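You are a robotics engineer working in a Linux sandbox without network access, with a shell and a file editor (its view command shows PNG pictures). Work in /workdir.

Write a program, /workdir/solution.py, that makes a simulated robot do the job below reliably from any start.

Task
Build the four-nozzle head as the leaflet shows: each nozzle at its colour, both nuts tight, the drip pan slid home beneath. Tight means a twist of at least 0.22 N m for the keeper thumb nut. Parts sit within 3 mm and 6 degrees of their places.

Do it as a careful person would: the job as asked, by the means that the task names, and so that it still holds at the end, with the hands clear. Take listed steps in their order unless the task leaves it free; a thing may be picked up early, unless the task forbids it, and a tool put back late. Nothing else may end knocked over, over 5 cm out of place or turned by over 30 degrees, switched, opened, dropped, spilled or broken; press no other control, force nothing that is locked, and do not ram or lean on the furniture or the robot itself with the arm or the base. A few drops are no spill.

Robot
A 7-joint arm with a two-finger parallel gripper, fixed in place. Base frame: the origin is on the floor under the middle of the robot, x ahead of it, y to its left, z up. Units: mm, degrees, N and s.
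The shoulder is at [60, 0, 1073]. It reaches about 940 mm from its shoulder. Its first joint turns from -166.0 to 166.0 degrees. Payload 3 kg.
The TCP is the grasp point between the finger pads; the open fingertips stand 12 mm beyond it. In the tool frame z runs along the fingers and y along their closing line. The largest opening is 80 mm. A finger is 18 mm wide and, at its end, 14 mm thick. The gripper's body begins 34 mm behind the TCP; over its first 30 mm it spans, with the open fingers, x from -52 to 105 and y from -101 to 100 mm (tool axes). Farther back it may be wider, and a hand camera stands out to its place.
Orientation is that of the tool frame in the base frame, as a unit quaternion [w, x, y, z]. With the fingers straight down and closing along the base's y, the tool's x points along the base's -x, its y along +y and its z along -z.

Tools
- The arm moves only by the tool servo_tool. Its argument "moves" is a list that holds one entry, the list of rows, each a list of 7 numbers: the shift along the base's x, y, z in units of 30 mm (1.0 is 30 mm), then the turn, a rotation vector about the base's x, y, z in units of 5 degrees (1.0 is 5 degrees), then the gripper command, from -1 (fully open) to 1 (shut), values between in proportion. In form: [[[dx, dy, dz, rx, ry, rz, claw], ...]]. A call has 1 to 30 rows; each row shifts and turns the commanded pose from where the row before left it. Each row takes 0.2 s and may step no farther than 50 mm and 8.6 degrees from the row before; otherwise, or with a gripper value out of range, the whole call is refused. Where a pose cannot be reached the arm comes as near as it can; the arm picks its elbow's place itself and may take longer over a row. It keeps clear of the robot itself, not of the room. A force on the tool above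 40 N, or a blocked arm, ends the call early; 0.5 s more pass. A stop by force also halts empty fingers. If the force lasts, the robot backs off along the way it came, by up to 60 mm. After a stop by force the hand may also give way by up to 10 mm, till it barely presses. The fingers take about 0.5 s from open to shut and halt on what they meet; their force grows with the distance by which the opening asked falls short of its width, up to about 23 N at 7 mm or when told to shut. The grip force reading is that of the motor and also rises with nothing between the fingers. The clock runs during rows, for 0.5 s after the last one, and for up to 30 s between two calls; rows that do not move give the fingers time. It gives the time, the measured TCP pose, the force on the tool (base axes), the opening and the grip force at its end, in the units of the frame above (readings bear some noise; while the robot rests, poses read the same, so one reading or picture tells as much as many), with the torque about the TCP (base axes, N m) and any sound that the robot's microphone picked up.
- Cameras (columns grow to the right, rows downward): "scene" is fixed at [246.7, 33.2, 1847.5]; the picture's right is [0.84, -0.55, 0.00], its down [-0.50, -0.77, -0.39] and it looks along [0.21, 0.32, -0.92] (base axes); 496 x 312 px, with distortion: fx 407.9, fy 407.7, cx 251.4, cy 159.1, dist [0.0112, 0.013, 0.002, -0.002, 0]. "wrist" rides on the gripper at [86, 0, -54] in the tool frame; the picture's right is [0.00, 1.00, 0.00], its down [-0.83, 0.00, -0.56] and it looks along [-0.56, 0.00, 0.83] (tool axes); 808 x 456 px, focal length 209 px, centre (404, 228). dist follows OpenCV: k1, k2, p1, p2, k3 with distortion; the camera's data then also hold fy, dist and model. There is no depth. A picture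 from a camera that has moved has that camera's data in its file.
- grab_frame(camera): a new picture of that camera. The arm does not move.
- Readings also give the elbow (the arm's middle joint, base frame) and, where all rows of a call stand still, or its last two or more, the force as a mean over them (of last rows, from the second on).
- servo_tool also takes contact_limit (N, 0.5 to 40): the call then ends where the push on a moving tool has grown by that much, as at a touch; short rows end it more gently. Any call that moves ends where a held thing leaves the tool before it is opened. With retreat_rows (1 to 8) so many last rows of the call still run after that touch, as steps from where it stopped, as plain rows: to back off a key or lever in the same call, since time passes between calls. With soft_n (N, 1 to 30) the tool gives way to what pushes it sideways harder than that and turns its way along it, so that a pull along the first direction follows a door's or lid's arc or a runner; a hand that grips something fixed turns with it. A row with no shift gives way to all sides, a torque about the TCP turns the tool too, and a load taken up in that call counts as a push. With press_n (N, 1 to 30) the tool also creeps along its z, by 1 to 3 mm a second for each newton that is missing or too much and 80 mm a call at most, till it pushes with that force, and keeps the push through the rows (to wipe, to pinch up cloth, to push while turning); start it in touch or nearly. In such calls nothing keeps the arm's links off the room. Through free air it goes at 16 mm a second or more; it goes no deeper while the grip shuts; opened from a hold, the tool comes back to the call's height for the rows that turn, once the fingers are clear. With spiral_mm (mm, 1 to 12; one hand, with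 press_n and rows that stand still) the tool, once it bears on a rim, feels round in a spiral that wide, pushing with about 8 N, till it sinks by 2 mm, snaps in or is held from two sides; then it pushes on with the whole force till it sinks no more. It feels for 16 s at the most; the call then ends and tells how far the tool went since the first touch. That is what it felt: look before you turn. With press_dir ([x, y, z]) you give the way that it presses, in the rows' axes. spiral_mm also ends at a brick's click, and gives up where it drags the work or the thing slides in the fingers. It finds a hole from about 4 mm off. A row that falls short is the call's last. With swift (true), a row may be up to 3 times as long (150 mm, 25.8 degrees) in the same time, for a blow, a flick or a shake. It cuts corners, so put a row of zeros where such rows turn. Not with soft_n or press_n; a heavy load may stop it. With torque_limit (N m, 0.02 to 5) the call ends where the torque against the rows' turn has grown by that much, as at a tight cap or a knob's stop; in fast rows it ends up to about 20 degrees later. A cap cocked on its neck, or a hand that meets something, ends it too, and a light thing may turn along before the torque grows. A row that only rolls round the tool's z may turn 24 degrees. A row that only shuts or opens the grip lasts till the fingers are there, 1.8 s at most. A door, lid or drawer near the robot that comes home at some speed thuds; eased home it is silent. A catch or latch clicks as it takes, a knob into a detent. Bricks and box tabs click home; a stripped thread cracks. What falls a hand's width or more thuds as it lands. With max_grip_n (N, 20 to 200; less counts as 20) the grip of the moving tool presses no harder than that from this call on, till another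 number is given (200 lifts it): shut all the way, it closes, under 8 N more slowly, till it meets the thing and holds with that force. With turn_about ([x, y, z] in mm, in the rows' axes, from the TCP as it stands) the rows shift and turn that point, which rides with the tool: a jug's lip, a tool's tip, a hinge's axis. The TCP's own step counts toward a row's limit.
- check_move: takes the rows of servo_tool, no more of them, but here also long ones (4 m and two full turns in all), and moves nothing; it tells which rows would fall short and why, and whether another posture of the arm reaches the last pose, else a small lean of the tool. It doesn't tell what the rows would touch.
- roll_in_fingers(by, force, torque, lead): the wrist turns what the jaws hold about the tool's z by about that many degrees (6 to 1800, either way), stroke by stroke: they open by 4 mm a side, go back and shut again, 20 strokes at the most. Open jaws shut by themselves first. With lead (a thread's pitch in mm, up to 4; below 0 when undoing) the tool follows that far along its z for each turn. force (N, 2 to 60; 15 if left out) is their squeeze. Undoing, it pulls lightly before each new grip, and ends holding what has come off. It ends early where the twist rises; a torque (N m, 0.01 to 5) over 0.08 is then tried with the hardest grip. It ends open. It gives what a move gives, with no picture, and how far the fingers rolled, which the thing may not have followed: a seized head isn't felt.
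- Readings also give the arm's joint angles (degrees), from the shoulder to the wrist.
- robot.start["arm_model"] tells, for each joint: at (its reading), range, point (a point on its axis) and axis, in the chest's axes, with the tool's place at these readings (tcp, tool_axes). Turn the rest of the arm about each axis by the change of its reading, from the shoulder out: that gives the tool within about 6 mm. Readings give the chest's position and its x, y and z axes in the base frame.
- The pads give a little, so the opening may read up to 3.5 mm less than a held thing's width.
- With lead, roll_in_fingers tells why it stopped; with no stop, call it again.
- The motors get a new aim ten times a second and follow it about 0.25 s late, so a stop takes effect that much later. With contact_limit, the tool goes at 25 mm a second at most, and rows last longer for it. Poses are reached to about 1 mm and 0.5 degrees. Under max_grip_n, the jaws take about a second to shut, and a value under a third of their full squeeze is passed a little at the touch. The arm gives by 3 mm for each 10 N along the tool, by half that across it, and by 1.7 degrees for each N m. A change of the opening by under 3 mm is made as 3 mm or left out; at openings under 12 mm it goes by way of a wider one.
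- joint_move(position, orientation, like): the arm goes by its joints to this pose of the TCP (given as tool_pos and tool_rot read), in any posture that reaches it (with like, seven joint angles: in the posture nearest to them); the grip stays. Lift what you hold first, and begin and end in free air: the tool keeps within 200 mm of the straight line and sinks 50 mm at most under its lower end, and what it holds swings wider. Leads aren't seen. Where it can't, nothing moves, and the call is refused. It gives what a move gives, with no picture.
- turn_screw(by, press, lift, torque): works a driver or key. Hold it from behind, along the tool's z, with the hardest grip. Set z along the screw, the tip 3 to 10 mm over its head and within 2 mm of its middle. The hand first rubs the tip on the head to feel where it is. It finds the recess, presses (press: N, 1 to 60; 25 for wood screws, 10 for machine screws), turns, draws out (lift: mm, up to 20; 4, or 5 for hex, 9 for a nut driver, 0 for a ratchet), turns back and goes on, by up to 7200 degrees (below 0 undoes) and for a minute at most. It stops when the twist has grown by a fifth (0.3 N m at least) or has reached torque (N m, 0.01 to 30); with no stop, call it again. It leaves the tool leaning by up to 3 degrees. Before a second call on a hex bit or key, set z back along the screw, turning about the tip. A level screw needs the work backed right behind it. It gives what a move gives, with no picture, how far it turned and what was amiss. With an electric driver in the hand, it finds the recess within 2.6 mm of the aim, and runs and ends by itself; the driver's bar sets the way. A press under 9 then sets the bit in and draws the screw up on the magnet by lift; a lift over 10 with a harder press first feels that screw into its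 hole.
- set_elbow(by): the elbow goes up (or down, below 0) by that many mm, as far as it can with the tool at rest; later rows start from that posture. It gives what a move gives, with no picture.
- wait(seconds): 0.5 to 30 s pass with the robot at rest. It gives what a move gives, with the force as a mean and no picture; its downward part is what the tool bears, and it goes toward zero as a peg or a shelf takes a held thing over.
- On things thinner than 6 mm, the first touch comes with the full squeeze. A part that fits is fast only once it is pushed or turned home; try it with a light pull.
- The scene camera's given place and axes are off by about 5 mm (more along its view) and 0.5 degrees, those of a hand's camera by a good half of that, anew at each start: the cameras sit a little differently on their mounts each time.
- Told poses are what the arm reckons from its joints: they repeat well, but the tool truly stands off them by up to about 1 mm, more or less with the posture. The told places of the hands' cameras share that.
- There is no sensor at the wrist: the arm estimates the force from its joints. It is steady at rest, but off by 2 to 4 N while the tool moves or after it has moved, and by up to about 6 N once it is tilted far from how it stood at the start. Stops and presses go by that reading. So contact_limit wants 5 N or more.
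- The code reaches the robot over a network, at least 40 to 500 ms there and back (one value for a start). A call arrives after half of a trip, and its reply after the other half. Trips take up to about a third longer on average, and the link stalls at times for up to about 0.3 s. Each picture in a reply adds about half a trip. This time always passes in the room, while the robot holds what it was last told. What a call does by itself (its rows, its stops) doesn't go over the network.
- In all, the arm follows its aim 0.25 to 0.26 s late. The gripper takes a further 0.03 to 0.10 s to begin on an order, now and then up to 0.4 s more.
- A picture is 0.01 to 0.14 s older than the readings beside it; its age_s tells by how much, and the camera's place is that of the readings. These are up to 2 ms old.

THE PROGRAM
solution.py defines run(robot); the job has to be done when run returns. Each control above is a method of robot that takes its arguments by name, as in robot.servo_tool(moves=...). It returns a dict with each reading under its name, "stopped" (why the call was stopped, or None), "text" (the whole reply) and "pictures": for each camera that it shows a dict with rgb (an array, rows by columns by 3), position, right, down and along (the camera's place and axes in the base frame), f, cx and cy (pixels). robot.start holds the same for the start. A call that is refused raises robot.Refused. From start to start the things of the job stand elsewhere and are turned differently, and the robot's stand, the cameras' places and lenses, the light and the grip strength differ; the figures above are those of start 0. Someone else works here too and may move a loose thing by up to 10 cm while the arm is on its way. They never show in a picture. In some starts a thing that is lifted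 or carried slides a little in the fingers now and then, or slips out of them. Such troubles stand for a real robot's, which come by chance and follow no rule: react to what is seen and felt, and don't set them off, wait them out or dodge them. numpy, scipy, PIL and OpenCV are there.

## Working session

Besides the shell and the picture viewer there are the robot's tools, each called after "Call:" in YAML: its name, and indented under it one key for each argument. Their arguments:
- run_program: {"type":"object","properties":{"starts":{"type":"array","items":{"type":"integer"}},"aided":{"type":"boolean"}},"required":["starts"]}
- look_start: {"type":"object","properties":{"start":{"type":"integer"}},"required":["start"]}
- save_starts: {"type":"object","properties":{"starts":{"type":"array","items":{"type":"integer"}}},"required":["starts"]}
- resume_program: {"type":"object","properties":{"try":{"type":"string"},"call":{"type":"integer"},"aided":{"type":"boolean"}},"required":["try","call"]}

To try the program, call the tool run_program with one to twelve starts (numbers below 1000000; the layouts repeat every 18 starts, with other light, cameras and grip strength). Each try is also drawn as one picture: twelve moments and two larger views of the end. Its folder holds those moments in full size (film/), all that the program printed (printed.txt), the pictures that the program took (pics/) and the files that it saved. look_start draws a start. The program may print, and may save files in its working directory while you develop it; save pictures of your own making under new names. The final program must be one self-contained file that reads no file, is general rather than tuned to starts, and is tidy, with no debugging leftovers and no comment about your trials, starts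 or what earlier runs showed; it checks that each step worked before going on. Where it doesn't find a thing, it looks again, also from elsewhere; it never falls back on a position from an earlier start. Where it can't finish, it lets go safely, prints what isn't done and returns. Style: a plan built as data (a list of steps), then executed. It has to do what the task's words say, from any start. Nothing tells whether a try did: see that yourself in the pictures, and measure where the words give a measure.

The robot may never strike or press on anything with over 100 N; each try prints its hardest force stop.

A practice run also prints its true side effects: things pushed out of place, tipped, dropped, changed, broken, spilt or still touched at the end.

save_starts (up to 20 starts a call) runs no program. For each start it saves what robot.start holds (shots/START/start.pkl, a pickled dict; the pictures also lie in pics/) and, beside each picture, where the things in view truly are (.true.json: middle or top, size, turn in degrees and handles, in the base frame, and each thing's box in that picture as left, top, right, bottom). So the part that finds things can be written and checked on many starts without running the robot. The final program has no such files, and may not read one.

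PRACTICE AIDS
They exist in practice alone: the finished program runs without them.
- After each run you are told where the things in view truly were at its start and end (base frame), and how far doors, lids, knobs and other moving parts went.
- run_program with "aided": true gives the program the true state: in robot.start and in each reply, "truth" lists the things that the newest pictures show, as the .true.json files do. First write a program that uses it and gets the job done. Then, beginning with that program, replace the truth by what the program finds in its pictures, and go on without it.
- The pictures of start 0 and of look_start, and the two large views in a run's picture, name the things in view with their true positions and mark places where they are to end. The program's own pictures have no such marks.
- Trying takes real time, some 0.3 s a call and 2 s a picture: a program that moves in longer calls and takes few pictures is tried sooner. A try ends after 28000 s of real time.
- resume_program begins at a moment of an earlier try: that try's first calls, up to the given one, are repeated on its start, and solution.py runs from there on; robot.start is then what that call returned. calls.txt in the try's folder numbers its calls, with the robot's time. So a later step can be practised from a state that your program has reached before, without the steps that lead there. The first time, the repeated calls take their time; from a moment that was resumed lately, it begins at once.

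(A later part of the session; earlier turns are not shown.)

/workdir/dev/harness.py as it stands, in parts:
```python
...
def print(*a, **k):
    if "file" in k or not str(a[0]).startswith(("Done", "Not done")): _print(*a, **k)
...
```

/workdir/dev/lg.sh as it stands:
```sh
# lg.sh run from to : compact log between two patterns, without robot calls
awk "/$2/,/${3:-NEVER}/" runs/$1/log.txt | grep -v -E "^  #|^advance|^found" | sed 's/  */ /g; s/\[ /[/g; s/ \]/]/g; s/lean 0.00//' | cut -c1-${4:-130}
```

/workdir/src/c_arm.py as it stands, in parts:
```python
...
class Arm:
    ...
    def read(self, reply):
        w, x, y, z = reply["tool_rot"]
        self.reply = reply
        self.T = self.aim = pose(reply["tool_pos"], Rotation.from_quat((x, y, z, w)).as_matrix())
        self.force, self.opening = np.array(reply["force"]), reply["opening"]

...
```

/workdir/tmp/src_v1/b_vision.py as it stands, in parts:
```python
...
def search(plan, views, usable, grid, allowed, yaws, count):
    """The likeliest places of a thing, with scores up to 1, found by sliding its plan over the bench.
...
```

Call:
run_program:
  starts: [3000,3001,3002,3003,3004,3005,3006,3007,3008,3009,3010,3011]

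```text
start 3000: the program ran to its end; ended at 812 s after 336 calls; force stops 0; side effects: none; picture: runs/038_start3000/film.png
truly, at the start (base frame, mm): drip pan middle [554.0, 25.0, 751.0], turned 131.0 degrees; guide bush middle [682.0, 217.0, 752.0], turned 122.0 degrees; yellow trial nozzle middle [221.0, 609.0, 812.0], turned -58.0 degrees; guide bush middle [406.0, 192.0, 752.0], turned -107.0 degrees; red trial nozzle middle [168.0, 694.0, 812.0], turned -58.0 degrees; guide bush middle [604.0, 302.0, 752.0], turned -132.0 degrees; green trial nozzle middle [248.0, 567.0, 812.0], turned -58.0 degrees; guide bush middle [533.0, 233.0, 752.0], turned 80.0 degrees; blue trial nozzle middle [194.0, 652.0, 812.0], turned -58.0 degrees; keeper bar middle [105.0, 457.0, 745.0], turned 115.0 degrees; orange spacer middle [447.0, 511.0, 748.0], turned 43.0 degrees; orange spacer middle [261.0, 269.0, 748.0], turned -27.0 degrees; keeper thumb nut middle [569.0, 159.0, 752.0], turned -139.0 degrees; keeper thumb nut middle [722.0, 29.0, 752.0], turned 7.0 degrees; leaflet middle [633.0, 516.0, 873.0], turned -45.0 degrees
truly, at the end (base frame, mm): drip pan middle [384.0, 384.0, 761.0], turned -45.0 degrees; guide bush middle [417.0, 376.0, 848.0], turned 150.0 degrees; yellow trial nozzle middle [333.0, 460.0, 852.0], turned -74.0 degrees; guide bush middle [459.0, 332.0, 848.0], turned 177.0 degrees; red trial nozzle middle [375.0, 417.0, 852.0], turned -93.0 degrees; guide bush middle [375.0, 417.0, 848.0], turned -132.0 degrees; green trial nozzle middle [417.0, 376.0, 852.0], turned -84.0 degrees; guide bush middle [333.0, 460.0, 848.0], turned 53.0 degrees; blue trial nozzle middle [458.0, 332.0, 852.0], turned -92.0 degrees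; keeper bar middle [397.0, 396.0, 870.0], turned 135.0 degrees; orange spacer middle [294.0, 498.0, 858.0], turned 81.0 degrees; keeper thumb nut middle [293.0, 499.0, 887.0], turned -131.0 degrees; keeper thumb nut middle [499.0, 293.0, 887.0], turned -85.0 degrees; leaflet middle [634.0, 517.0, 873.0], turned -46.0 degrees
Trouble: the part slipped out of the fingers

start 3001: the program ran to its end; ended at 874 s after 299 calls; force stops 0; side effects: none; picture: runs/038_start3001/film.png
truly, at the start (base frame, mm): drip pan middle [477.0, 129.0, 751.0], turned -45.0 degrees; guide bush middle [627.0, 139.0, 752.0], turned -179.0 degrees; yellow trial nozzle middle [206.0, 750.0, 812.0], turned -49.0 degrees; guide bush middle [555.0, 321.0, 752.0], turned -166.0 degrees; red trial nozzle middle [140.0, 825.0, 812.0], turned -49.0 degrees; guide bush middle [357.0, 312.0, 752.0], turned -43.0 degrees; green trial nozzle middle [239.0, 713.0, 812.0], turned -49.0 degrees; guide bush middle [659.0, 480.0, 752.0], turned 153.0 degrees; blue trial nozzle middle [173.0, 788.0, 812.0], turned -49.0 degrees; keeper bar middle [51.0, 627.0, 745.0], turned 126.0 degrees; orange spacer middle [436.0, 575.0, 748.0], turned -143.0 degrees; orange spacer middle [534.0, 516.0, 748.0], turned 137.0 degrees; keeper thumb nut middle [701.0, 407.0, 752.0], turned -142.0 degrees; keeper thumb nut middle [768.0, 281.0, 752.0], turned 95.0 degrees
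truly, at the end (base frame, mm): drip pan middle [384.0, 455.0, 761.0], turned -45.0 degrees; guide bush middle [459.0, 403.0, 848.0], turned -150.0 degrees; yellow trial nozzle middle [333.0, 531.0, 852.0], turned -69.0 degrees; guide bush middle [375.0, 489.0, 848.0], turned 148.0 degrees; red trial nozzle middle [375.0, 489.0, 852.0], turned -73.0 degrees; guide bush middle [332.0, 531.0, 848.0], turned -44.0 degrees; green trial nozzle middle [417.0, 446.0, 852.0], turned -80.0 degrees; guide bush middle [417.0, 446.0, 848.0], turned 69.0 degrees; blue trial nozzle middle [458.0, 403.0, 852.0], turned -87.0 degrees; keeper bar middle [397.0, 467.0, 870.0], turned 135.0 degrees; orange spacer middle [293.0, 570.0, 858.0], turned 25.0 degrees; orange spacer middle [498.0, 365.0, 858.0], turned 44.0 degrees; keeper thumb nut middle [293.0, 569.0, 887.0], turned -152.0 degrees; keeper thumb nut middle [499.0, 364.0, 887.0], turned 98.0 degrees

start 3002: the program ran to its end; ended at 804 s after 313 calls; force stops 0; side effects: none; picture: runs/038_start3002/film.png
truly, at the start (base frame, mm): drip pan middle [578.0, 43.0, 751.0], turned -70.0 degrees; guide bush middle [333.0, 218.0, 752.0], turned 62.0 degrees; yellow trial nozzle middle [236.0, 645.0, 812.0], turned -14.0 degrees; guide bush middle [678.0, 368.0, 752.0], turned 22.0 degrees; red trial nozzle middle [139.0, 670.0, 812.0], turned -14.0 degrees; guide bush middle [426.0, 141.0, 752.0], turned -176.0 degrees; green trial nozzle middle [285.0, 633.0, 812.0], turned -14.0 degrees; guide bush middle [718.0, 151.0, 752.0], turned 80.0 degrees; blue trial nozzle middle [188.0, 657.0, 812.0], turned -14.0 degrees; keeper bar middle [155.0, 436.0, 745.0], turned -44.0 degrees; orange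 spacer middle [640.0, 220.0, 748.0], turned 151.0 degrees; orange spacer middle [598.0, 361.0, 748.0], turned -75.0 degrees; keeper thumb nut middle [766.0, 354.0, 752.0], turned -130.0 degrees; keeper thumb nut middle [824.0, 104.0, 752.0], turned 12.0 degrees
truly, at the end (base frame, mm): drip pan middle [384.0, 384.0, 761.0], turned -45.0 degrees; guide bush middle [333.0, 460.0, 848.0], turned 69.0 degrees; yellow trial nozzle middle [333.0, 460.0, 852.0], turned 1.0 degrees; guide bush middle [417.0, 374.0, 848.0], turned 36.0 degrees; red trial nozzle middle [375.0, 417.0, 852.0], turned -53.0 degrees; guide bush middle [375.0, 417.0, 848.0], turned -152.0 degrees; green trial nozzle middle [417.0, 375.0, 852.0], turned -39.0 degrees; guide bush middle [460.0, 333.0, 848.0], turned 112.0 degrees; blue trial nozzle middle [459.0, 333.0, 852.0], turned -21.0 degrees; keeper bar middle [395.0, 397.0, 870.0], turned -45.0 degrees; orange spacer middle [293.0, 498.0, 858.0], turned -33.0 degrees; keeper thumb nut middle [293.0, 499.0, 887.0], turned -133.0 degrees; keeper thumb nut middle [499.0, 293.0, 887.0], turned 28.0 degrees
Trouble: the part slipped out of the fingers

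start 3003: the program ran to its end; ended at 804 s after 351 calls; force stops 0; side effects: none; picture: runs/038_start3003/film.png
truly, at the start (base frame, mm): drip pan middle [102.0, -361.0, 751.0], turned -131.0 degrees; guide bush middle [355.0, -198.0, 752.0], turned 144.0 degrees; yellow trial nozzle middle [687.0, -100.0, 812.0], turned -158.0 degrees; guide bush middle [284.0, -480.0, 752.0], turned 70.0 degrees; red trial nozzle middle [780.0, -62.0, 812.0], turned -158.0 degrees; guide bush middle [459.0, -540.0, 752.0], turned -112.0 degrees; green trial nozzle middle [641.0, -119.0, 812.0], turned -158.0 degrees; guide bush middle [334.0, -687.0, 752.0], turned 129.0 degrees; blue trial nozzle middle [734.0, -81.0, 812.0], turned -158.0 degrees; keeper bar middle [576.0, 45.0, 745.0], turned 33.0 degrees; orange spacer middle [92.0, -614.0, 748.0], turned 26.0 degrees; orange spacer middle [229.0, -391.0, 748.0], turned -55.0 degrees; keeper thumb nut middle [381.0, -642.0, 752.0], turned 179.0 degrees; keeper thumb nut middle [278.0, -571.0, 752.0], turned 134.0 degrees; nozzle caddy middle [711.0, -90.0, 780.0], turned -158.0 degrees; leaflet middle [721.0, -405.0, 873.0], turned -133.0 degrees
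truly, at the end (base frame, mm): drip pan middle [420.0, -277.0, 761.0], turned -135.0 degrees; guide bush middle [411.0, -312.0, 848.0], turned 120.0 degrees; yellow trial nozzle middle [495.0, -227.0, 852.0], turned -180.0 degrees; guide bush middle [495.0, -227.0, 848.0], turned 103.0 degrees; red trial nozzle middle [454.0, -268.0, 852.0], turned 177.0 degrees; guide bush middle [453.0, -269.0, 848.0], turned -103.0 degrees; green trial nozzle middle [411.0, -312.0, 852.0], turned 170.0 degrees; guide bush middle [368.0, -353.0, 848.0], turned 149.0 degrees; blue trial nozzle middle [368.0, -353.0, 852.0], turned 163.0 degrees; keeper bar middle [432.0, -289.0, 870.0], turned 45.0 degrees; keeper thumb nut middle [329.0, -392.0, 887.0], turned 175.0 degrees; keeper thumb nut middle [534.0, -187.0, 887.0], turned 81.0 degrees
Trouble: the part slipped out of the fingers
Trouble: the keeper bar is not seen in its place

start 3004: the program ran to its end; ended at 804 s after 315 calls; force stops 0; side effects: none; picture: runs/038_start3004/film.png
truly, at the start (base frame, mm): drip pan middle [465.0, 87.0, 751.0], turned -18.0 degrees; guide bush middle [335.0, 278.0, 752.0], turned 22.0 degrees; yellow trial nozzle middle [173.0, 662.0, 812.0], turned -43.0 degrees; guide bush middle [234.0, 310.0, 752.0], turned -84.0 degrees; red trial nozzle middle [100.0, 730.0, 812.0], turned -43.0 degrees; guide bush middle [560.0, 327.0, 752.0], turned -132.0 degrees; green trial nozzle middle [210.0, 628.0, 812.0], turned -43.0 degrees; guide bush middle [693.0, 87.0, 752.0], turned 46.0 degrees; blue trial nozzle middle [137.0, 696.0, 812.0], turned -43.0 degrees; keeper bar middle [-8.0, 667.0, 745.0], turned 137.0 degrees; orange spacer middle [636.0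, 137.0, 748.0], turned -44.0 degrees; orange spacer middle [452.0, 490.0, 748.0], turned 33.0 degrees; keeper thumb nut middle [504.0, 260.0, 752.0], turned 40.0 degrees; keeper thumb nut middle [607.0, 259.0, 752.0], turned 125.0 degrees; nozzle caddy middle [155.0, 679.0, 780.0], turned -43.0 degrees
truly, at the end (base frame, mm): drip pan middle [348.0, 420.0, 761.0], turned -45.0 degrees; guide bush middle [339.0, 452.0, 848.0], turned 36.0 degrees; yellow trial nozzle middle [297.0, 495.0, 852.0], turned -64.0 degrees; guide bush middle [297.0, 495.0, 848.0], turned -99.0 degrees; red trial nozzle middle [338.0, 452.0, 852.0], turned -70.0 degrees; guide bush middle [382.0, 411.0, 848.0], turned -120.0 degrees; green trial nozzle middle [381.0, 412.0, 852.0], turned -74.0 degrees; guide bush middle [423.0, 368.0, 848.0], turned 84.0 degrees; blue trial nozzle middle [423.0, 368.0, 852.0], turned -82.0 degrees; keeper bar middle [361.0, 432.0, 870.0], turned 135.0 degrees; orange spacer middle [258.0, 533.0, 858.0], turned -48.0 degrees; keeper thumb nut middle [258.0, 534.0, 887.0], turned 3.0 degrees; keeper thumb nut middle [463.0, 329.0, 887.0], turned 122.0 degrees
Trouble: the thumb nut is not where it was

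start 3005: the program ran to its end; ended at 897 s after 339 calls; force stops 0; side effects: none; picture: runs/038_start3005/film.png
truly, at the start (base frame, mm): drip pan middle [496.0, 197.0, 751.0], turned 142.0 degrees; guide bush middle [622.0, 467.0, 752.0], turned -53.0 degrees; yellow trial nozzle middle [195.0, 685.0, 812.0], turned -63.0 degrees; guide bush middle [290.0, 424.0, 752.0], turned 36.0 degrees; red trial nozzle middle [149.0, 774.0, 812.0], turned -63.0 degrees; guide bush middle [633.0, 353.0, 752.0], turned -61.0 degrees; green trial nozzle middle [218.0, 641.0, 812.0], turned -63.0 degrees; guide bush middle [558.0, 323.0, 752.0], turned -10.0 degrees; blue trial nozzle middle [172.0, 729.0, 812.0], turned -63.0 degrees; keeper bar middle [121.0, 559.0, 745.0], turned -40.0 degrees; orange spacer middle [734.0, 156.0, 748.0], turned 39.0 degrees; orange spacer middle [647.0, 86.0, 748.0], turned 38.0 degrees; keeper thumb nut middle [781.0, 450.0, 752.0], turned -17.0 degrees; keeper thumb nut middle [763.0, 325.0, 752.0], turned -143.0 degrees
truly, at the end (base frame, mm): drip pan middle [420.0, 490.0, 761.0], turned -45.0 degrees; guide bush middle [410.0, 523.0, 848.0], turned -60.0 degrees; yellow trial nozzle middle [367.0, 565.0, 852.0], turned -82.0 degrees; guide bush middle [367.0, 566.0, 848.0], turned 20.0 degrees; red trial nozzle middle [410.0, 523.0, 852.0], turned -86.0 degrees; guide bush middle [494.0, 439.0, 848.0], turned -30.0 degrees; green trial nozzle middle [452.0, 481.0, 852.0], turned -94.0 degrees; guide bush middle [452.0, 481.0, 848.0], turned -43.0 degrees; blue trial nozzle middle [494.0, 439.0, 852.0], turned -100.0 degrees; keeper bar middle [430.0, 502.0, 870.0], turned -45.0 degrees; orange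 spacer middle [329.0, 604.0, 858.0], turned 109.0 degrees; orange spacer middle [533.0, 400.0, 858.0], turned -3.0 degrees; keeper thumb nut middle [534.0, 400.0, 887.0], turned -38.0 degrees; keeper thumb nut middle [329.0, 605.0, 887.0], turned -148.0 degrees

start 3006: the program ran to its end; ended at 914 s after 380 calls; force stops 0; side effects: none; picture: runs/038_start3006/film.png
truly, at the start (base frame, mm): drip pan middle [602.0, 200.0, 751.0], turned 40.0 degrees; guide bush middle [658.0, 88.0, 752.0], turned -140.0 degrees; yellow trial nozzle middle [305.0, 759.0, 812.0], turned -65.0 degrees; guide bush middle [366.0, 363.0, 752.0], turned 90.0 degrees; red trial nozzle middle [263.0, 850.0, 812.0], turned -65.0 degrees; guide bush middle [429.0, 262.0, 752.0], turned -101.0 degrees; green trial nozzle middle [326.0, 714.0, 812.0], turned -65.0 degrees; guide bush middle [575.0, 457.0, 752.0], turned -26.0 degrees; blue trial nozzle middle [284.0, 805.0, 812.0], turned -65.0 degrees; keeper bar middle [169.0, 498.0, 745.0], turned -60.0 degrees; orange spacer middle [747.0, 300.0, 748.0], turned -65.0 degrees; orange spacer middle [810.0, 128.0, 748.0], turned -105.0 degrees; keeper thumb nut middle [798.0, 268.0, 752.0], turned -14.0 degrees; keeper thumb nut middle [849.0, 163.0, 752.0], turned -136.0 degrees
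truly, at the end (base frame, mm): drip pan middle [454.0, 455.0, 761.0], turned -45.0 degrees; guide bush middle [530.0, 403.0, 848.0], turned -103.0 degrees; yellow trial nozzle middle [403.0, 531.0, 852.0], turned -76.0 degrees; guide bush middle [487.0, 446.0, 848.0], turned 88.0 degrees; red trial nozzle middle [445.0, 489.0, 852.0], turned -96.0 degrees; guide bush middle [403.0, 531.0, 848.0], turned -91.0 degrees; green trial nozzle middle [487.0, 446.0, 852.0], turned -90.0 degrees; guide bush middle [445.0, 488.0, 848.0], turned 158.0 degrees; blue trial nozzle middle [529.0, 403.0, 852.0], turned -85.0 degrees; keeper bar middle [467.0, 465.0, 870.0], turned -45.0 degrees; orange spacer middle [364.0, 569.0, 858.0], turned -160.0 degrees; orange spacer middle [569.0, 365.0, 858.0], turned -129.0 degrees; keeper thumb nut middle [364.0, 569.0, 887.0], turned -10.0 degrees; keeper thumb nut middle [569.0, 364.0, 887.0], turned -127.0 degrees
Trouble: the part slipped out of the fingers
Trouble: the part slipped out of the fingers
Trouble: the part slipped out of the fingers
Trouble: the part slipped out of the fingers

start 3007: the program ran to its end; ended at 750 s after 293 calls; force stops 0; side effects: none; picture: runs/038_start3007/film.png
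truly, at the start (base frame, mm): drip pan middle [398.0, -227.0, 751.0], turned -73.0 degrees; guide bush middle [762.0, -224.0, 752.0], turned 75.0 degrees; yellow trial nozzle middle [609.0, 368.0, 812.0], turned -111.0 degrees; guide bush middle [625.0, -344.0, 752.0], turned -15.0 degrees; red trial nozzle middle [645.0, 461.0, 812.0], turned -111.0 degrees; guide bush middle [683.0, -56.0, 752.0], turned -130.0 degrees; green trial nozzle middle [591.0, 321.0, 812.0], turned -111.0 degrees; guide bush middle [553.0, -250.0, 752.0], turned 24.0 degrees; blue trial nozzle middle [627.0, 415.0, 812.0], turned -111.0 degrees; keeper bar middle [405.0, 236.0, 745.0], turned -93.0 degrees; orange spacer middle [424.0, 35.0, 748.0], turned -170.0 degrees; orange spacer middle [419.0, -44.0, 748.0], turned 89.0 degrees; keeper thumb nut middle [726.0, -152.0, 752.0], turned -164.0 degrees; keeper thumb nut middle [598.0, -406.0, 752.0], turned 170.0 degrees; leaflet middle [857.0, 102.0, 873.0], turned -91.0 degrees
truly, at the end (base frame, mm): drip pan middle [543.0, 100.0, 761.0], turned -90.0 degrees; guide bush middle [560.0, 70.0, 848.0], turned 92.0 degrees; yellow trial nozzle middle [560.0, 190.0, 852.0], turned -130.0 degrees; guide bush middle [559.0, 10.0, 848.0], turned 15.0 degrees; red trial nozzle middle [560.0, 130.0, 852.0], turned -135.0 degrees; guide bush middle [560.0, 190.0, 848.0], turned -155.0 degrees; green trial nozzle middle [560.0, 70.0, 852.0], turned -142.0 degrees; guide bush middle [560.0, 129.0, 848.0], turned 66.0 degrees; blue trial nozzle middle [559.0, 11.0, 852.0], turned -149.0 degrees; keeper bar middle [560.0, 100.0, 870.0], turned -90.0 degrees; keeper thumb nut middle [560.0, 245.0, 887.0], turned -146.0 degrees; keeper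 thumb nut middle [560.0, -45.0, 887.0], turned -178.0 degrees

start 3008: the program ran to its end; ended at 862 s after 321 calls; force stops 0; side effects: none; picture: runs/038_start3008/film.png
truly, at the start (base frame, mm): drip pan middle [477.0, 85.0, 751.0], turned -38.0 degrees; guide bush middle [508.0, 445.0, 752.0], turned -62.0 degrees; yellow trial nozzle middle [133.0, 567.0, 812.0], turned -49.0 degrees; guide bush middle [737.0, 380.0, 752.0], turned 117.0 degrees; red trial nozzle middle [67.0, 642.0, 812.0], turned -49.0 degrees; guide bush middle [696.0, -35.0, 752.0], turned 56.0 degrees; green trial nozzle middle [166.0, 530.0, 812.0], turned -49.0 degrees; guide bush middle [847.0, 131.0, 752.0], turned -153.0 degrees; blue trial nozzle middle [100.0, 604.0, 812.0], turned -49.0 degrees; keeper bar middle [111.0, 733.0, 745.0], turned 134.0 degrees; orange spacer middle [626.0, 191.0, 748.0], turned 66.0 degrees; orange spacer middle [576.0, 235.0, 748.0], turned 154.0 degrees; keeper thumb nut middle [604.0, 123.0, 752.0], turned -35.0 degrees; keeper thumb nut middle [761.0, 290.0, 752.0], turned 137.0 degrees
truly, at the end (base frame, mm): drip pan middle [384.0, 383.0, 761.0], turned -45.0 degrees; guide bush middle [333.0, 460.0, 848.0], turned 149.0 degrees; yellow trial nozzle middle [333.0, 461.0, 852.0], turned -72.0 degrees; guide bush middle [375.0, 418.0, 848.0], turned 164.0 degrees; red trial nozzle middle [374.0, 418.0, 852.0], turned -92.0 degrees; guide bush middle [460.0, 333.0, 848.0], turned 104.0 degrees; green trial nozzle middle [416.0, 375.0, 852.0], turned -82.0 degrees; guide bush middle [416.0, 375.0, 848.0], turned -120.0 degrees; blue trial nozzle middle [460.0, 333.0, 852.0], turned -90.0 degrees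; keeper bar middle [397.0, 396.0, 870.0], turned 135.0 degrees; orange spacer middle [293.0, 498.0, 858.0], turned -95.0 degrees; keeper thumb nut middle [293.0, 499.0, 887.0], turned -25.0 degrees; keeper thumb nut middle [499.0, 293.0, 887.0], turned 140.0 degrees
Trouble: the drip pan is not where it was

start 3009: the program ran to its end; ended at 792 s after 292 calls; force stops 0; side effects: none; picture: runs/038_start3009/film.png
truly, at the start (base frame, mm): drip pan middle [570.0, 24.0, 751.0], turned -36.0 degrees; guide bush middle [338.0, 181.0, 752.0], turned -102.0 degrees; yellow trial nozzle middle [178.0, 584.0, 812.0], turned -41.0 degrees; guide bush middle [348.0, 264.0, 752.0], turned -54.0 degrees; red trial nozzle middle [103.0, 650.0, 812.0], turned -41.0 degrees; guide bush middle [472.0, 193.0, 752.0], turned -32.0 degrees; green trial nozzle middle [216.0, 551.0, 812.0], turned -41.0 degrees; guide bush middle [573.0, 240.0, 752.0], turned 53.0 degrees; blue trial nozzle middle [141.0, 617.0, 812.0], turned -41.0 degrees; keeper bar middle [163.0, 398.0, 745.0], turned 115.0 degrees; orange spacer middle [469.0, 500.0, 748.0], turned -103.0 degrees; orange spacer middle [292.0, 225.0, 748.0], turned 58.0 degrees; keeper thumb nut middle [651.0, 295.0, 752.0], turned -66.0 degrees; keeper thumb nut middle [664.0, 96.0, 752.0], turned -157.0 degrees
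truly, at the end (base frame, mm): drip pan middle [384.0, 384.0, 761.0], turned -45.0 degrees; guide bush middle [375.0, 417.0, 848.0], turned -90.0 degrees; yellow trial nozzle middle [333.0, 459.0, 852.0], turned -60.0 degrees; guide bush middle [333.0, 460.0, 848.0], turned -52.0 degrees; red trial nozzle middle [375.0, 417.0, 852.0], turned -83.0 degrees; guide bush middle [418.0, 375.0, 848.0], turned -28.0 degrees; green trial nozzle middle [418.0, 375.0, 852.0], turned -71.0 degrees; guide bush middle [459.0, 332.0, 848.0], turned -18.0 degrees; blue trial nozzle middle [459.0, 332.0, 852.0], turned -80.0 degrees; keeper bar middle [396.0, 397.0, 870.0], turned 135.0 degrees; orange spacer middle [294.0, 498.0, 858.0], turned -94.0 degrees; keeper thumb nut middle [293.0, 499.0, 887.0], turned -66.0 degrees; keeper thumb nut middle [499.0, 293.0, 887.0], turned -147.0 degrees

start 3010: the program ran to its end; ended at 708 s after 291 calls; force stops 0; side effects: none; picture: runs/038_start3010/film.png
truly, at the start (base frame, mm): drip pan middle [340.0, -283.0, 751.0], turned -89.0 degrees; guide bush middle [359.0, 31.0, 752.0], turned 57.0 degrees; yellow trial nozzle middle [491.0, 391.0, 812.0], turned -84.0 degrees; guide bush middle [348.0, -80.0, 752.0], turned -102.0 degrees; red trial nozzle middle [480.0, 490.0, 812.0], turned -84.0 degrees; guide bush middle [610.0, -243.0, 752.0], turned 55.0 degrees; green trial nozzle middle [496.0, 341.0, 812.0], turned -84.0 degrees; guide bush middle [571.0, -181.0, 752.0], turned -160.0 degrees; blue trial nozzle middle [486.0, 441.0, 812.0], turned -84.0 degrees; keeper bar middle [365.0, 337.0, 745.0], turned 78.0 degrees; orange spacer middle [375.0, -132.0, 748.0], turned 87.0 degrees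; orange spacer middle [627.0, 94.0, 748.0], turned 77.0 degrees; keeper thumb nut middle [538.0, -300.0, 752.0], turned -67.0 degrees; keeper thumb nut middle [569.0, -435.0, 752.0], turned -168.0 degrees; leaflet middle [810.0, -62.0, 873.0], turned -102.0 degrees
truly, at the end (base frame, mm): drip pan middle [493.0, 49.0, 761.0], turned -90.0 degrees; guide bush middle [510.0, 139.0, 848.0], turned 51.0 degrees; yellow trial nozzle middle [510.0, 139.0, 852.0], turned -111.0 degrees; guide bush middle [510.0, 79.0, 848.0], turned -86.0 degrees; red trial nozzle middle [510.0, 79.0, 852.0], turned -134.0 degrees; guide bush middle [509.0, -39.0, 848.0], turned 71.0 degrees; green trial nozzle middle [511.0, 19.0, 852.0], turned -122.0 degrees; guide bush middle [511.0, 19.0, 848.0], turned -139.0 degrees; blue trial nozzle middle [509.0, -39.0, 852.0], turned -132.0 degrees; keeper bar middle [509.0, 49.0, 870.0], turned 90.0 degrees; keeper thumb nut middle [510.0, 195.0, 887.0], turned -56.0 degrees; keeper thumb nut middle [510.0, -95.0, 887.0], turned -147.0 degrees; leaflet middle [810.0, -62.0, 873.0], turned -102.0 degrees

start 3011: the program ran to its end; ended at 722 s after 294 calls; force stops 0; side effects: none; picture: runs/038_start3011/film.png
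truly, at the start (base frame, mm): drip pan middle [587.0, 123.0, 751.0], turned 44.0 degrees; guide bush middle [655.0, 418.0, 752.0], turned -173.0 degrees; yellow trial nozzle middle [252.0, 666.0, 812.0], turned -51.0 degrees; guide bush middle [726.0, 84.0, 752.0], turned -64.0 degrees; red trial nozzle middle [190.0, 744.0, 812.0], turned -51.0 degrees; guide bush middle [769.0, 337.0, 752.0], turned -37.0 degrees; green trial nozzle middle [284.0, 627.0, 812.0], turned -51.0 degrees; guide bush middle [581.0, -41.0, 752.0], turned -44.0 degrees; blue trial nozzle middle [221.0, 705.0, 812.0], turned -51.0 degrees; keeper bar middle [157.0, 445.0, 745.0], turned 125.0 degrees; orange spacer middle [432.0, 515.0, 748.0], turned 73.0 degrees; orange spacer middle [582.0, 329.0, 748.0], turned 31.0 degrees; keeper thumb nut middle [814.0, 109.0, 752.0], turned 124.0 degrees; keeper thumb nut middle [628.0, 39.0, 752.0], turned -131.0 degrees
truly, at the end (base frame, mm): drip pan middle [384.0, 384.0, 761.0], turned -45.0 degrees; guide bush middle [332.0, 461.0, 848.0], turned 150.0 degrees; yellow trial nozzle middle [333.0, 461.0, 852.0], turned -66.0 degrees; guide bush middle [418.0, 375.0, 848.0], turned -27.0 degrees; red trial nozzle middle [374.0, 417.0, 852.0], turned -87.0 degrees; guide bush middle [375.0, 417.0, 848.0], turned -17.0 degrees; green trial nozzle middle [417.0, 375.0, 852.0], turned -77.0 degrees; guide bush middle [459.0, 333.0, 848.0], turned 3.0 degrees; blue trial nozzle middle [459.0, 333.0, 852.0], turned -84.0 degrees; keeper bar middle [395.0, 397.0, 870.0], turned 135.0 degrees; keeper thumb nut middle [499.0, 293.0, 887.0], turned 139.0 degrees; keeper thumb nut middle [293.0, 499.0, 887.0], turned -116.0 degrees
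```

```bash
cd /workdir; awk '/STEP lay the keeper/,/STEP screw/' runs/038_start3003/log.txt | grep -v picture | sed 's/  */ /g; s/\[ /[/g; s/ \]/]/g; s/lean 0.00//' | cut -c1-150 | head -50; echo; echo short:; grep -h -A40 "STEP lay the keeper" runs/0{29,38}_*/log.txt | grep "^short" | cut -c1-12 | awk '{printf "%s ", $2}'; echo; grep -B3 -A14 TROUBLE runs/038_start3000/log.txt | sed 's/  */ /g' | cut -c1-170; grep "^leaflet" runs/038_start3000/log.txt
```

```text
STEP lay the keeper bar over the nozzles
 checkpoint 239 cpu 38.63
carry keeper bar True 15.66 [575.34 46.15 755.32 32.95 0.] 45.04
 #240 25r t 320.00 [574.2, 46.1, 796.9] F [0.2, 1.5, -2.1] o 65.80 0.00 j [7 133 -8 23 -22]
refit keeper bar [575.46 45.99 739.62] yaw 32.76  0.83 204 by [0.12 -0.16 -0.19]
 #242 3r t 321.30 [574.5, 45.5, 763.3] F [-1.4, 0.0, -1.9] o 51.80 0.10 j [6 132 -9 19 -21]
 #243 3r t 322.50 [574.1, 45.4, 754.9] F [-0.8, 1.0, -2.3] o 51.80 0.00 j [6 131 -9 18 -21]
 #244 1r t 323.20 [574.6, 46.0, 755.0] F [-0.8, 1.0, -2.8] o 51.80 0.00 j [6 131 -9 18 -21]
refit keeper bar [575.53 45.8 739.08] yaw 32.88  0.67 365 by [0.07 -0.19 -0.54]
 #246 1r t 324.90 [574.6, 46.0, 754.9] F [-0.9, 1.0, -2.7] o 35.70 43.90 j [6 131 -9 18 -21]
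gripped 35.70 [-0.12 -0.53 16.07] [-0.58 -0.14 -0.26]
 #247 2r t 325.90 [574.3, 46.2, 790.9] F [1.1, -0.3, -3.2] o 0.00 33.10 j [7 133 -8 22 -22] stopped in row 2: the held thing left the tool; the comman
TROUBLE the part slipped out of the fingers
 #248 1r t 326.60 [574.5, 46.2, 791.0] F [1.3, -0.7, -3.2] o 0.00 33.80 j [7 133 -8 22 -22]
 #249 3r t 327.80 [574.7, 46.1, 815.3] F [-0.4, 1.3, -4.5] o 0.00 33.60 j [8 134 -7 25 -23]
 #250 19r t 332.60 [564.8, 74.2, 929.9] F [1.5, -1.4, -3.8] o 80.10 0.10 j [5 133 10 43 69]
 #252 14r t 336.00 [546.7, 36.1, 929.5] F [1.3, 0.5, -2.0] o 80.10 0.00 j [8 133 -4 49 -13]
 #254 14r t 339.50 [585.2, 17.5, 929.3] F [0.2, 1.7, -0.8] o 80.10 0.10 j [11 133 -15 38 -96]
found keeper bar 0.83 0.99 [576.52 46.36 739.28] yaw 32.35 
found keeper bar 0.72 0.49 [594.9 58.05 739.43] yaw 32.35 
found keeper bar 0.69 0.44 [543.39 25.44 739.54] yaw 32.35 
found keeper bar 0.60 0.68 [627.19 78.46 739.47] yaw 32.35 
carry keeper bar True 15.67 [576.52 46.36 755. 32.35 0.] 45.04
 #256 16r t 344.90 [576.9, 46.2, 796.6] F [0.7, 1.3, -2.8] o 66.10 0.10 j [6 133 -6 23 -23]
refit keeper bar [576.12 46.59 738.93] yaw 32.37  0.80 204 by [-0.4 0.23 -0.36]
 #258 3r t 346.20 [577.4, 46.3, 763.3] F [1.5, 0.2, -2.2] o 52.10 0.00 j [5 131 -7 19 -22]
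 #259 3r t 347.40 [576.7, 46.0, 754.9] F [0.7, 0.2, -1.0] o 52.10 0.00 j [4 131 -7 18 -22]
 #260 1r t 348.10 [576.1, 46.9, 755.0] F [0.8, -0.3, -0.9] o 52.10 0.00 j [4 131 -7 18 -22]
refit keeper bar [576.27 46.32 739.07] yaw 32.37  0.64 365 by [0.15 -0.26 0.14]
 #262 1r t 349.70 [576.0, 46.9, 755.0] F [-0.8, 0.3, 1.4] o 35.70 44.10 j [4 131 -7 18 -22]
gripped 35.70 [0.69 -0.16 16.2] [-0.71 0.11 -0.27]
 #263 2r t 350.60 [576.4, 46.9, 790.4] F [1.4, 0.6, -6.0] o 35.70 43.70 j [6 132 -6 22 -23]
 #264 14r t 354.70 [432.0, -288.1, 943.0] F [0.0, -1.1, -5.7] o 35.70 44.00 j [-15 142 0 40 -83]
hold [0.9 0. 16.3] [0.69 0. 16.2] -0.18 0.58 0.58 153 slide 0.60
near [-0.32 -0.21 0.09] 0.98 53
 #266 3r t 356.20 [433.0, -287.5, 933.6] F [1.3, 0.7, -4.9] o 35.70 43.80 j [-15 142 0 39 -82]
 #267 1r t 356.90 [433.0, -287.6, 935.1] F [1.8, 1.1, -6.7] o 35.70 43.80 j [-15 142 0 39 -82]
 #268 7r {'contact_limit': 12} t 360.00 [431.9, -287.9, 885.0] F [0.1, -1.6, -1.9] o 35.70 43.80 j [-15 143 3 31 -85] stopped in row 7: the force on t
short 4.73 [-0.45 -0.03 4.73]
 #269 1r t 360.70 [432.0, -288.0, 885.1] F [0.5, -1.3, -2.1] o 35.70 44.50 j [-15 143 3 31 -85]
 #270 1r t 361.60 [432.1, -288.0, 885.3] F [0.5, -1.4, 0.6] o 45.80 0.10 j [-15 143 3 31 -85]
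 #271 3r t 362.80 [432.4, -287.9, 927.0] F [-0.2, 0.9, -4.6] o 45.80 0.10 j [-15 142 0 38 -83]
seated keeper bar [-0.92 -0.12 4.77] 0.80 127
 #273 19r t 367.50 [424.5, -280.8, 958.4] F [0.6, -1.6, -2.1] o 79.80 0.00 j [-10 143 -2 42 33]
 #275 9r t 370.00 [424.5, -280.6, 958.3] F [0.5, -1.4, -2.4] o 79.80 0.10 j [-13 143 -2 42 -16]
seated keeper bar [-1.22 -0.35 4.72] 0.86 329
TROUBLE the keeper bar is not seen in its place
 #277 1r t 370.90 [424.5, -280.6, 958.2] F [0.5, -1.3, -2.4] o 79.80 0.00 j [-13 143 -2 42 -16]
 #278 1r t 371.70 [424.5, -280.6, 958.2] F [0.5, -1.2, -2.2] o 79.80 0.00 j [-13 143 -2 42 -16]
 #279 3r t 372.80 [424.1, -280.2, 983.2] F [-0.6, 1.2, -4.2] o 79.80 0.10 j [-13 142 -2 46 -16]

short:
0.49 3.30 4.84 0.02 0.70 -0.27 4.71 0.50 0.56 0.68 5.28 -0.37 -0.47 5.07 10.21 0.60 -0.53 0.65 0.46 
gripped 33.10 [ 0.41 -0.28 27.33] [-0.38 -0.07 -0.36]
 #67 2r t 109.10 [406.9, 192.5, 803.5] F [-1.7, 0.0, -0.8] o 33.10 39.40 j [ 22 155 -19 14 14]
 #68 11r t 110.70 [388.5, 259.7, 831.3] F [-1.2, 1.5, 0.4] o 0.00 27.80 j [ 28 152 -14 20 16] stopped in row 3: the held thing left the tool; the commanded pose is now th
TROUBLE the part slipped out of the fingers
 #69 1r t 111.50 [388.5, 259.7, 831.3] F [-1.0, 1.2, -0.7] o 0.00 28.30 j [ 28 152 -14 20 16]
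 #70 3r t 112.70 [388.0, 259.8, 856.4] F [-1.3, 1.0, -0.8] o 0.00 27.80 j [ 32 153 -6 23 10]
 #71 14r t 116.50 [365.1, 277.8, 930.1] F [-0.8, -0.5, -0.1] o 80.20 0.10 j [ 37 151 22 41 61]
 #72 picture wrist
 #73 14r t 120.10 [370.2, 235.8, 929.8] F [-0.8, 2.2, 0.0] o 80.20 0.20 j [ 29 152 4 46 -19]
 #74 picture wrist
 #75 14r t 123.70 [412.5, 241.9, 930.2] F [-0.6, -0.3, 1.8] o 80.20 0.00 j [ 20 152 -9 34 -100]
 #76 picture wrist
fallen guide bush 0.00 [397.69 224.16 751.5 ] yaw -76.10 lean 67.58 0.95 228 [0.93] 0.91
carry guide bush True -inf None None
carry guide bush True 20.91 [533.92 229.77 769.51 86.1 15. ] 59.92
 #77 14r t 130.50 [534.5, 230.1, 811.6] F [-0.9, -0.8, 0.1] o 63.80 0.00 j [ 18 135 23 17 -84]
 #78 picture wrist
refit guide bush [533.48 233.65 740.29] yaw 0.50 lean 0.00 0.75 75 by [-0.62 1.36 0.2 ]
leaflet [566.39 448.83 740.72] yaw -45.53 lean 0.00
```

```bash
cd /workdir; for f in runs/0{23,29,38}_*/log.txt; do awk '/STEP lay the keeper/,/STEP screw/' $f | grep -E "^(short|spiral|seated|TROUBLE)" | sed 's/  */ /g; s/\[ /[/g; s/ \]/]/g; s/keeper bar//' | tr '\n' '|' | awk -v f=$f '{ if ($2>2 || /TROUBLE/) print substr(f,6,13), $0}' | cut -c1-330; done; echo; for k in "guide bush" nozzle spacer; do echo $k; cat runs/0{29,38}_*/log.txt | grep -E "^(short|seated)" | grep -B1 "seated.*$k" | grep ^short | awk '$2>2{printf "%s ", $2} END{print "n",NR}'; done
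```

```text
023_start1001 short 19.84 [0.43 0.46 19.84]|spiral 0.74 [-0.67 -1.44 0.74]|seated  [0.81 0.01 0.84] 0.81 129|
023_start1004 TROUBLE the part slipped out of the fingers|short 0.70 [0.04 0.3 0.7]|seated  [-1.14 0.2 -0.52] 0.74 125|
023_start1005 short 5.31 [-0.05 -0.04 5.31]|spiral 0.51 [-1.95 -1.24 0.51]|seated  [1.55 -0.18 -0.35] 0.84 115|
023_start1007 short 4.91 [-0.19 0.38 4.91]|spiral 0.21 [0.91 1.48 0.21]|seated  [0.01 0.5 1.6] 0.67 127|
023_start1008 short 4.61 [0.07 0.77 4.61]|spiral 0.01 [-1.53 0.67 0.01]|seated  [-1.06 -0.06 -0.1] 0.87 128|
029_start1013 short 3.30 [0.26 0.44 3.3]|spiral 1.50 [-0.44 -0.76 1.5]|seated  [-0.13 -0.24 -0.32] 0.76 127|
029_start1014 short 4.84 [0.04 -0.07 4.84]|spiral 4.04 [1.24 0.33 4.04]|spiral 4.24 [0.34 -0.47 4.24]|TROUBLE the  can't be made out in the fingers|short 0.76 [0.44 0.41 0.76]|seated  [-0.16 -0.33 1.67] 0.73 134|
029_start1019 short 4.71 [0.04 -0.09 4.71]|spiral 0.01 [-1.36 1.01 0.01]|seated  [0.57 -1.43 0.22] 0.83 127|
029_start1023 short 5.28 [0.14 -0.52 5.28]|spiral 0.58 [0.74 -1.22 0.58]|seated  [-0.7 -0.18 0.13] 0.76 121|
038_start3002 short 5.07 [-0.12 0.63 5.07]|seated  [-0.58 -0.11 -0.31] 0.76 129|
038_start3003 TROUBLE the part slipped out of the fingers|short 4.73 [-0.45 -0.03 4.73]|seated  [-0.92 -0.12 4.77] 0.80 127|seated  [-1.22 -0.35 4.72] 0.86 329|TROUBLE the  is not seen in its place|seated  [-1.29 -0.55 5.03] 0.82 331|short -0.59 [-0.41 -0.16 -0.59]|seated  [-0.34 0.02 0.42] 0.82 124|
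038_start3005 short 11.74 [0.29 -0.23 11.74]|spiral 0.04 [1.19 0.87 0.04]|seated  [-0.77 -0.63 -0.88] 0.82 125|
038_start3006 short 10.21 [-0.08 -0.3 10.21]|spiral 0.11 [2.22 -1.3 0.11]|seated  [1.82 -1.15 0.42] 0.89 117|

guide bush
13.68 12.93 14.33 13.83 12.87 11.90 14.01 n 96
nozzle
n 96
spacer
33.45 33.85 33.37 18.33 n 48
```

```bash
cd /workdir; cat > dev/forces.py <<'EOF'
# forces.py glob : readings over 7.5 N, with the step they belong to
import re,sys,glob,numpy as np
for f in sorted(glob.glob(f'/workdir/runs/{sys.argv[1]}/log.txt')):
    step='survey'; out=[]; L=open(f).read().split('\n')
    for i,l in enumerate(L):
        if l.startswith('STEP'): step=l[5:28]
        m=re.search(r'#(\d+) (\S+).* F (\[.*?\])',l)
        if m and 'press_n' not in l and not any(x.startswith(('advance','spiral')) for x in L[i-1:i+2]):
            F=np.array(eval(m.group(3)))
            if np.linalg.norm(F[:2])>5 or F[2]>5: out.append(f'{m.group(1)} {step} {F}')
    print(f.split('/')[-2],out[:6])
EOF
python dev/forces.py '038_*'; awk '/STEP put spacer 1/,/STEP lay/' runs/038_start3000/log.txt | grep -v -E "picture|^refit|^advance" | sed 's/  */ /g' | cut -c1-120 | head -12;  grep -A12 "^carry spacer" runs/038_start3000/log.txt | grep -E "^carry|F \[" | sed 's/  */ /g' | cut -c1-110
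```

```text
038_start3000 ['139 seat guide bush 4 [-3.   0.9  5.3]']
038_start3001 []
038_start3002 []
038_start3003 []
038_start3004 []
038_start3005 []
038_start3006 []
038_start3007 []
038_start3008 []
038_start3009 ['229 lay the keeper bar over [-0.7 -1.8  5.1]']
038_start3010 []
038_start3011 []
STEP put spacer 1 on its stud
 checkpoint 235 cpu 41.96
carry spacer True 20.36 [449.59 512.98 757.09 37.83 -15. ] 74.92
 #236 9r t 328.80 [450.1, 513.6, 799.4] F [0.1, 0.5, 1.3] o 51.70 0.00 j [-16 90 18 61 4]
 #238 3r t 330.20 [449.4, 512.8, 765.1] F [-0.4, 0.7, 0.6] o 37.60 0.20 j [-16 89 20 58 3]
 #239 3r t 331.40 [449.7, 512.9, 757.9] F [-1.0, 0.0, 2.2] o 37.60 0.00 j [-16 88 20 57 3]
 #240 1r t 332.10 [450.4, 512.5, 756.7] F [-1.0, -0.2, 2.6] o 37.60 0.10 j [-16 88 20 57 3]
 #242 1r t 333.30 [450.3, 512.4, 756.7] F [-0.9, -1.3, 2.3] o 20.90 39.40 j [-16 88 20 58 3]
gripped 20.90 [-1.38 0.68 16.23] [-0.35 -0.27 -0.03]
 #243 2r t 334.30 [449.9, 511.8, 791.7] F [-0.2, 1.2, -0.9] o 21.70 38.30 j [-17 90 19 61 3]
 #244 9r t 337.20 [295.4, 500.9, 912.7] F [-0.1, -0.1, -1.2] o 20.90 39.00 j [-13 114 3 60 -12]
hold [-2.81 0.05 16.62] [-1.38 0. 16.23] -1.26 1.00 1.00 40 slide 1.26
carry spacer False 24.38 [260.91 268.17 755.15 53.16 0. ] 13.35
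carry spacer False 20.94 [449.59 512.98 757.09 37.83 -15. ] 24.37
carry keeper bar False 24.88 [105.64 457.15 755.16 115.39 0. ] 98.90
carry thumb nut False 25.44 [569.23 158.72 763.98 17.31 0. ] 17.23
carry thumb nut False 25.44 [721.97 28.8 763.96 2.49 0. ] 1.48
carry green nozzle True 25.17 [248.84 567.02 863.09 71.58 0. ] 44.92
 #162 11r t 233.40 [248.4, 567.4, 904.6] F [-1.8, -0.3, 0.8] o 49.00 0.10 j [-18 116 10 43 -6]
 #164 3r t 234.90 [248.8, 567.8, 870.8] F [0.4, -0.2, 1.1] o 35.00 0.00 j [-17 116 11 40 -7]
 #165 3r t 236.10 [248.7, 567.7, 862.7] F [-0.1, -0.5, 0.7] o 35.00 0.10 j [-16 116 12 39 -8]
 #166 1r t 236.80 [248.6, 567.6, 862.7] F [-0.1, -0.5, 0.6] o 35.00 0.00 j [-16 117 12 39 -8]
carry spacer True 20.36 [449.59 512.98 757.09 37.83 -15. ] 74.92
 #236 9r t 328.80 [450.1, 513.6, 799.4] F [0.1, 0.5, 1.3] o 51.70 0.00 j [-16 90 18 61 4]
 #238 3r t 330.20 [449.4, 512.8, 765.1] F [-0.4, 0.7, 0.6] o 37.60 0.20 j [-16 89 20 58 3]
 #239 3r t 331.40 [449.7, 512.9, 757.9] F [-1.0, 0.0, 2.2] o 37.60 0.00 j [-16 88 20 57 3]
 #240 1r t 332.10 [450.4, 512.5, 756.7] F [-1.0, -0.2, 2.6] o 37.60 0.10 j [-16 88 20 57 3]
 #242 1r t 333.30 [450.3, 512.4, 756.7] F [-0.9, -1.3, 2.3] o 20.90 39.40 j [-16 88 20 58 3]
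 #243 2r t 334.30 [449.9, 511.8, 791.7] F [-0.2, 1.2, -0.9] o 21.70 38.30 j [-17 90 19 61 3]
 #244 9r t 337.20 [295.4, 500.9, 912.7] F [-0.1, -0.1, -1.2] o 20.90 39.00 j [-13 114 3 60 -12]
carry spacer True 22.41 [260.91 268.17 755.15 53.16 0. ] -15.08
 #255 12r t 350.60 [260.7, 267.2, 797.3] F [-0.8, 0.5, 0.6] o 52.10 0.00 j [-15 166 18 7 -13]
 #257 3r t 352.10 [261.3, 269.5, 762.3] F [0.1, -0.1, 0.7] o 38.00 0.10 j [ 0 163 28 0 -20]
 #258 3r t 353.20 [261.6, 269.8, 754.5] F [-1.3, -0.4, 0.7] o 38.00 0.00 j [ 2 162 28 -1 -21]
 #260 1r t 354.40 [261.6, 269.7, 754.5] F [-1.3, -0.3, 0.8] o 20.90 39.40 j [ 2 162 28 -1 -21]
 #261 2r t 355.40 [261.4, 269.0, 790.5] F [-0.7, -0.1, 0.3] o 20.90 39.20 j [-12 165 21 6 -15]
 #262 15r t 359.50 [500.5, 291.9, 911.6] F [-0.2, 0.9, -0.2] o 20.90 38.90 j [-36 131 11 39 41]
```

```bash
cd /workdir; grep -il "crack" runs/0{29,38}_*/log.txt | head; grep -h -o "sound[^#]*" runs/038_*/log.txt | cut -c1-60 | sort | uniq -c | sort -rn | head; grep -h "roll_in_fingers" runs/038_*/log.txt | grep -o "stopped.*" | cut -c1-150 | sed 's/[0-9.]\+/N/g' | sort | uniq -c
```

```text
     24 stopped: the twist at the wrist rose to the torque asked for
```

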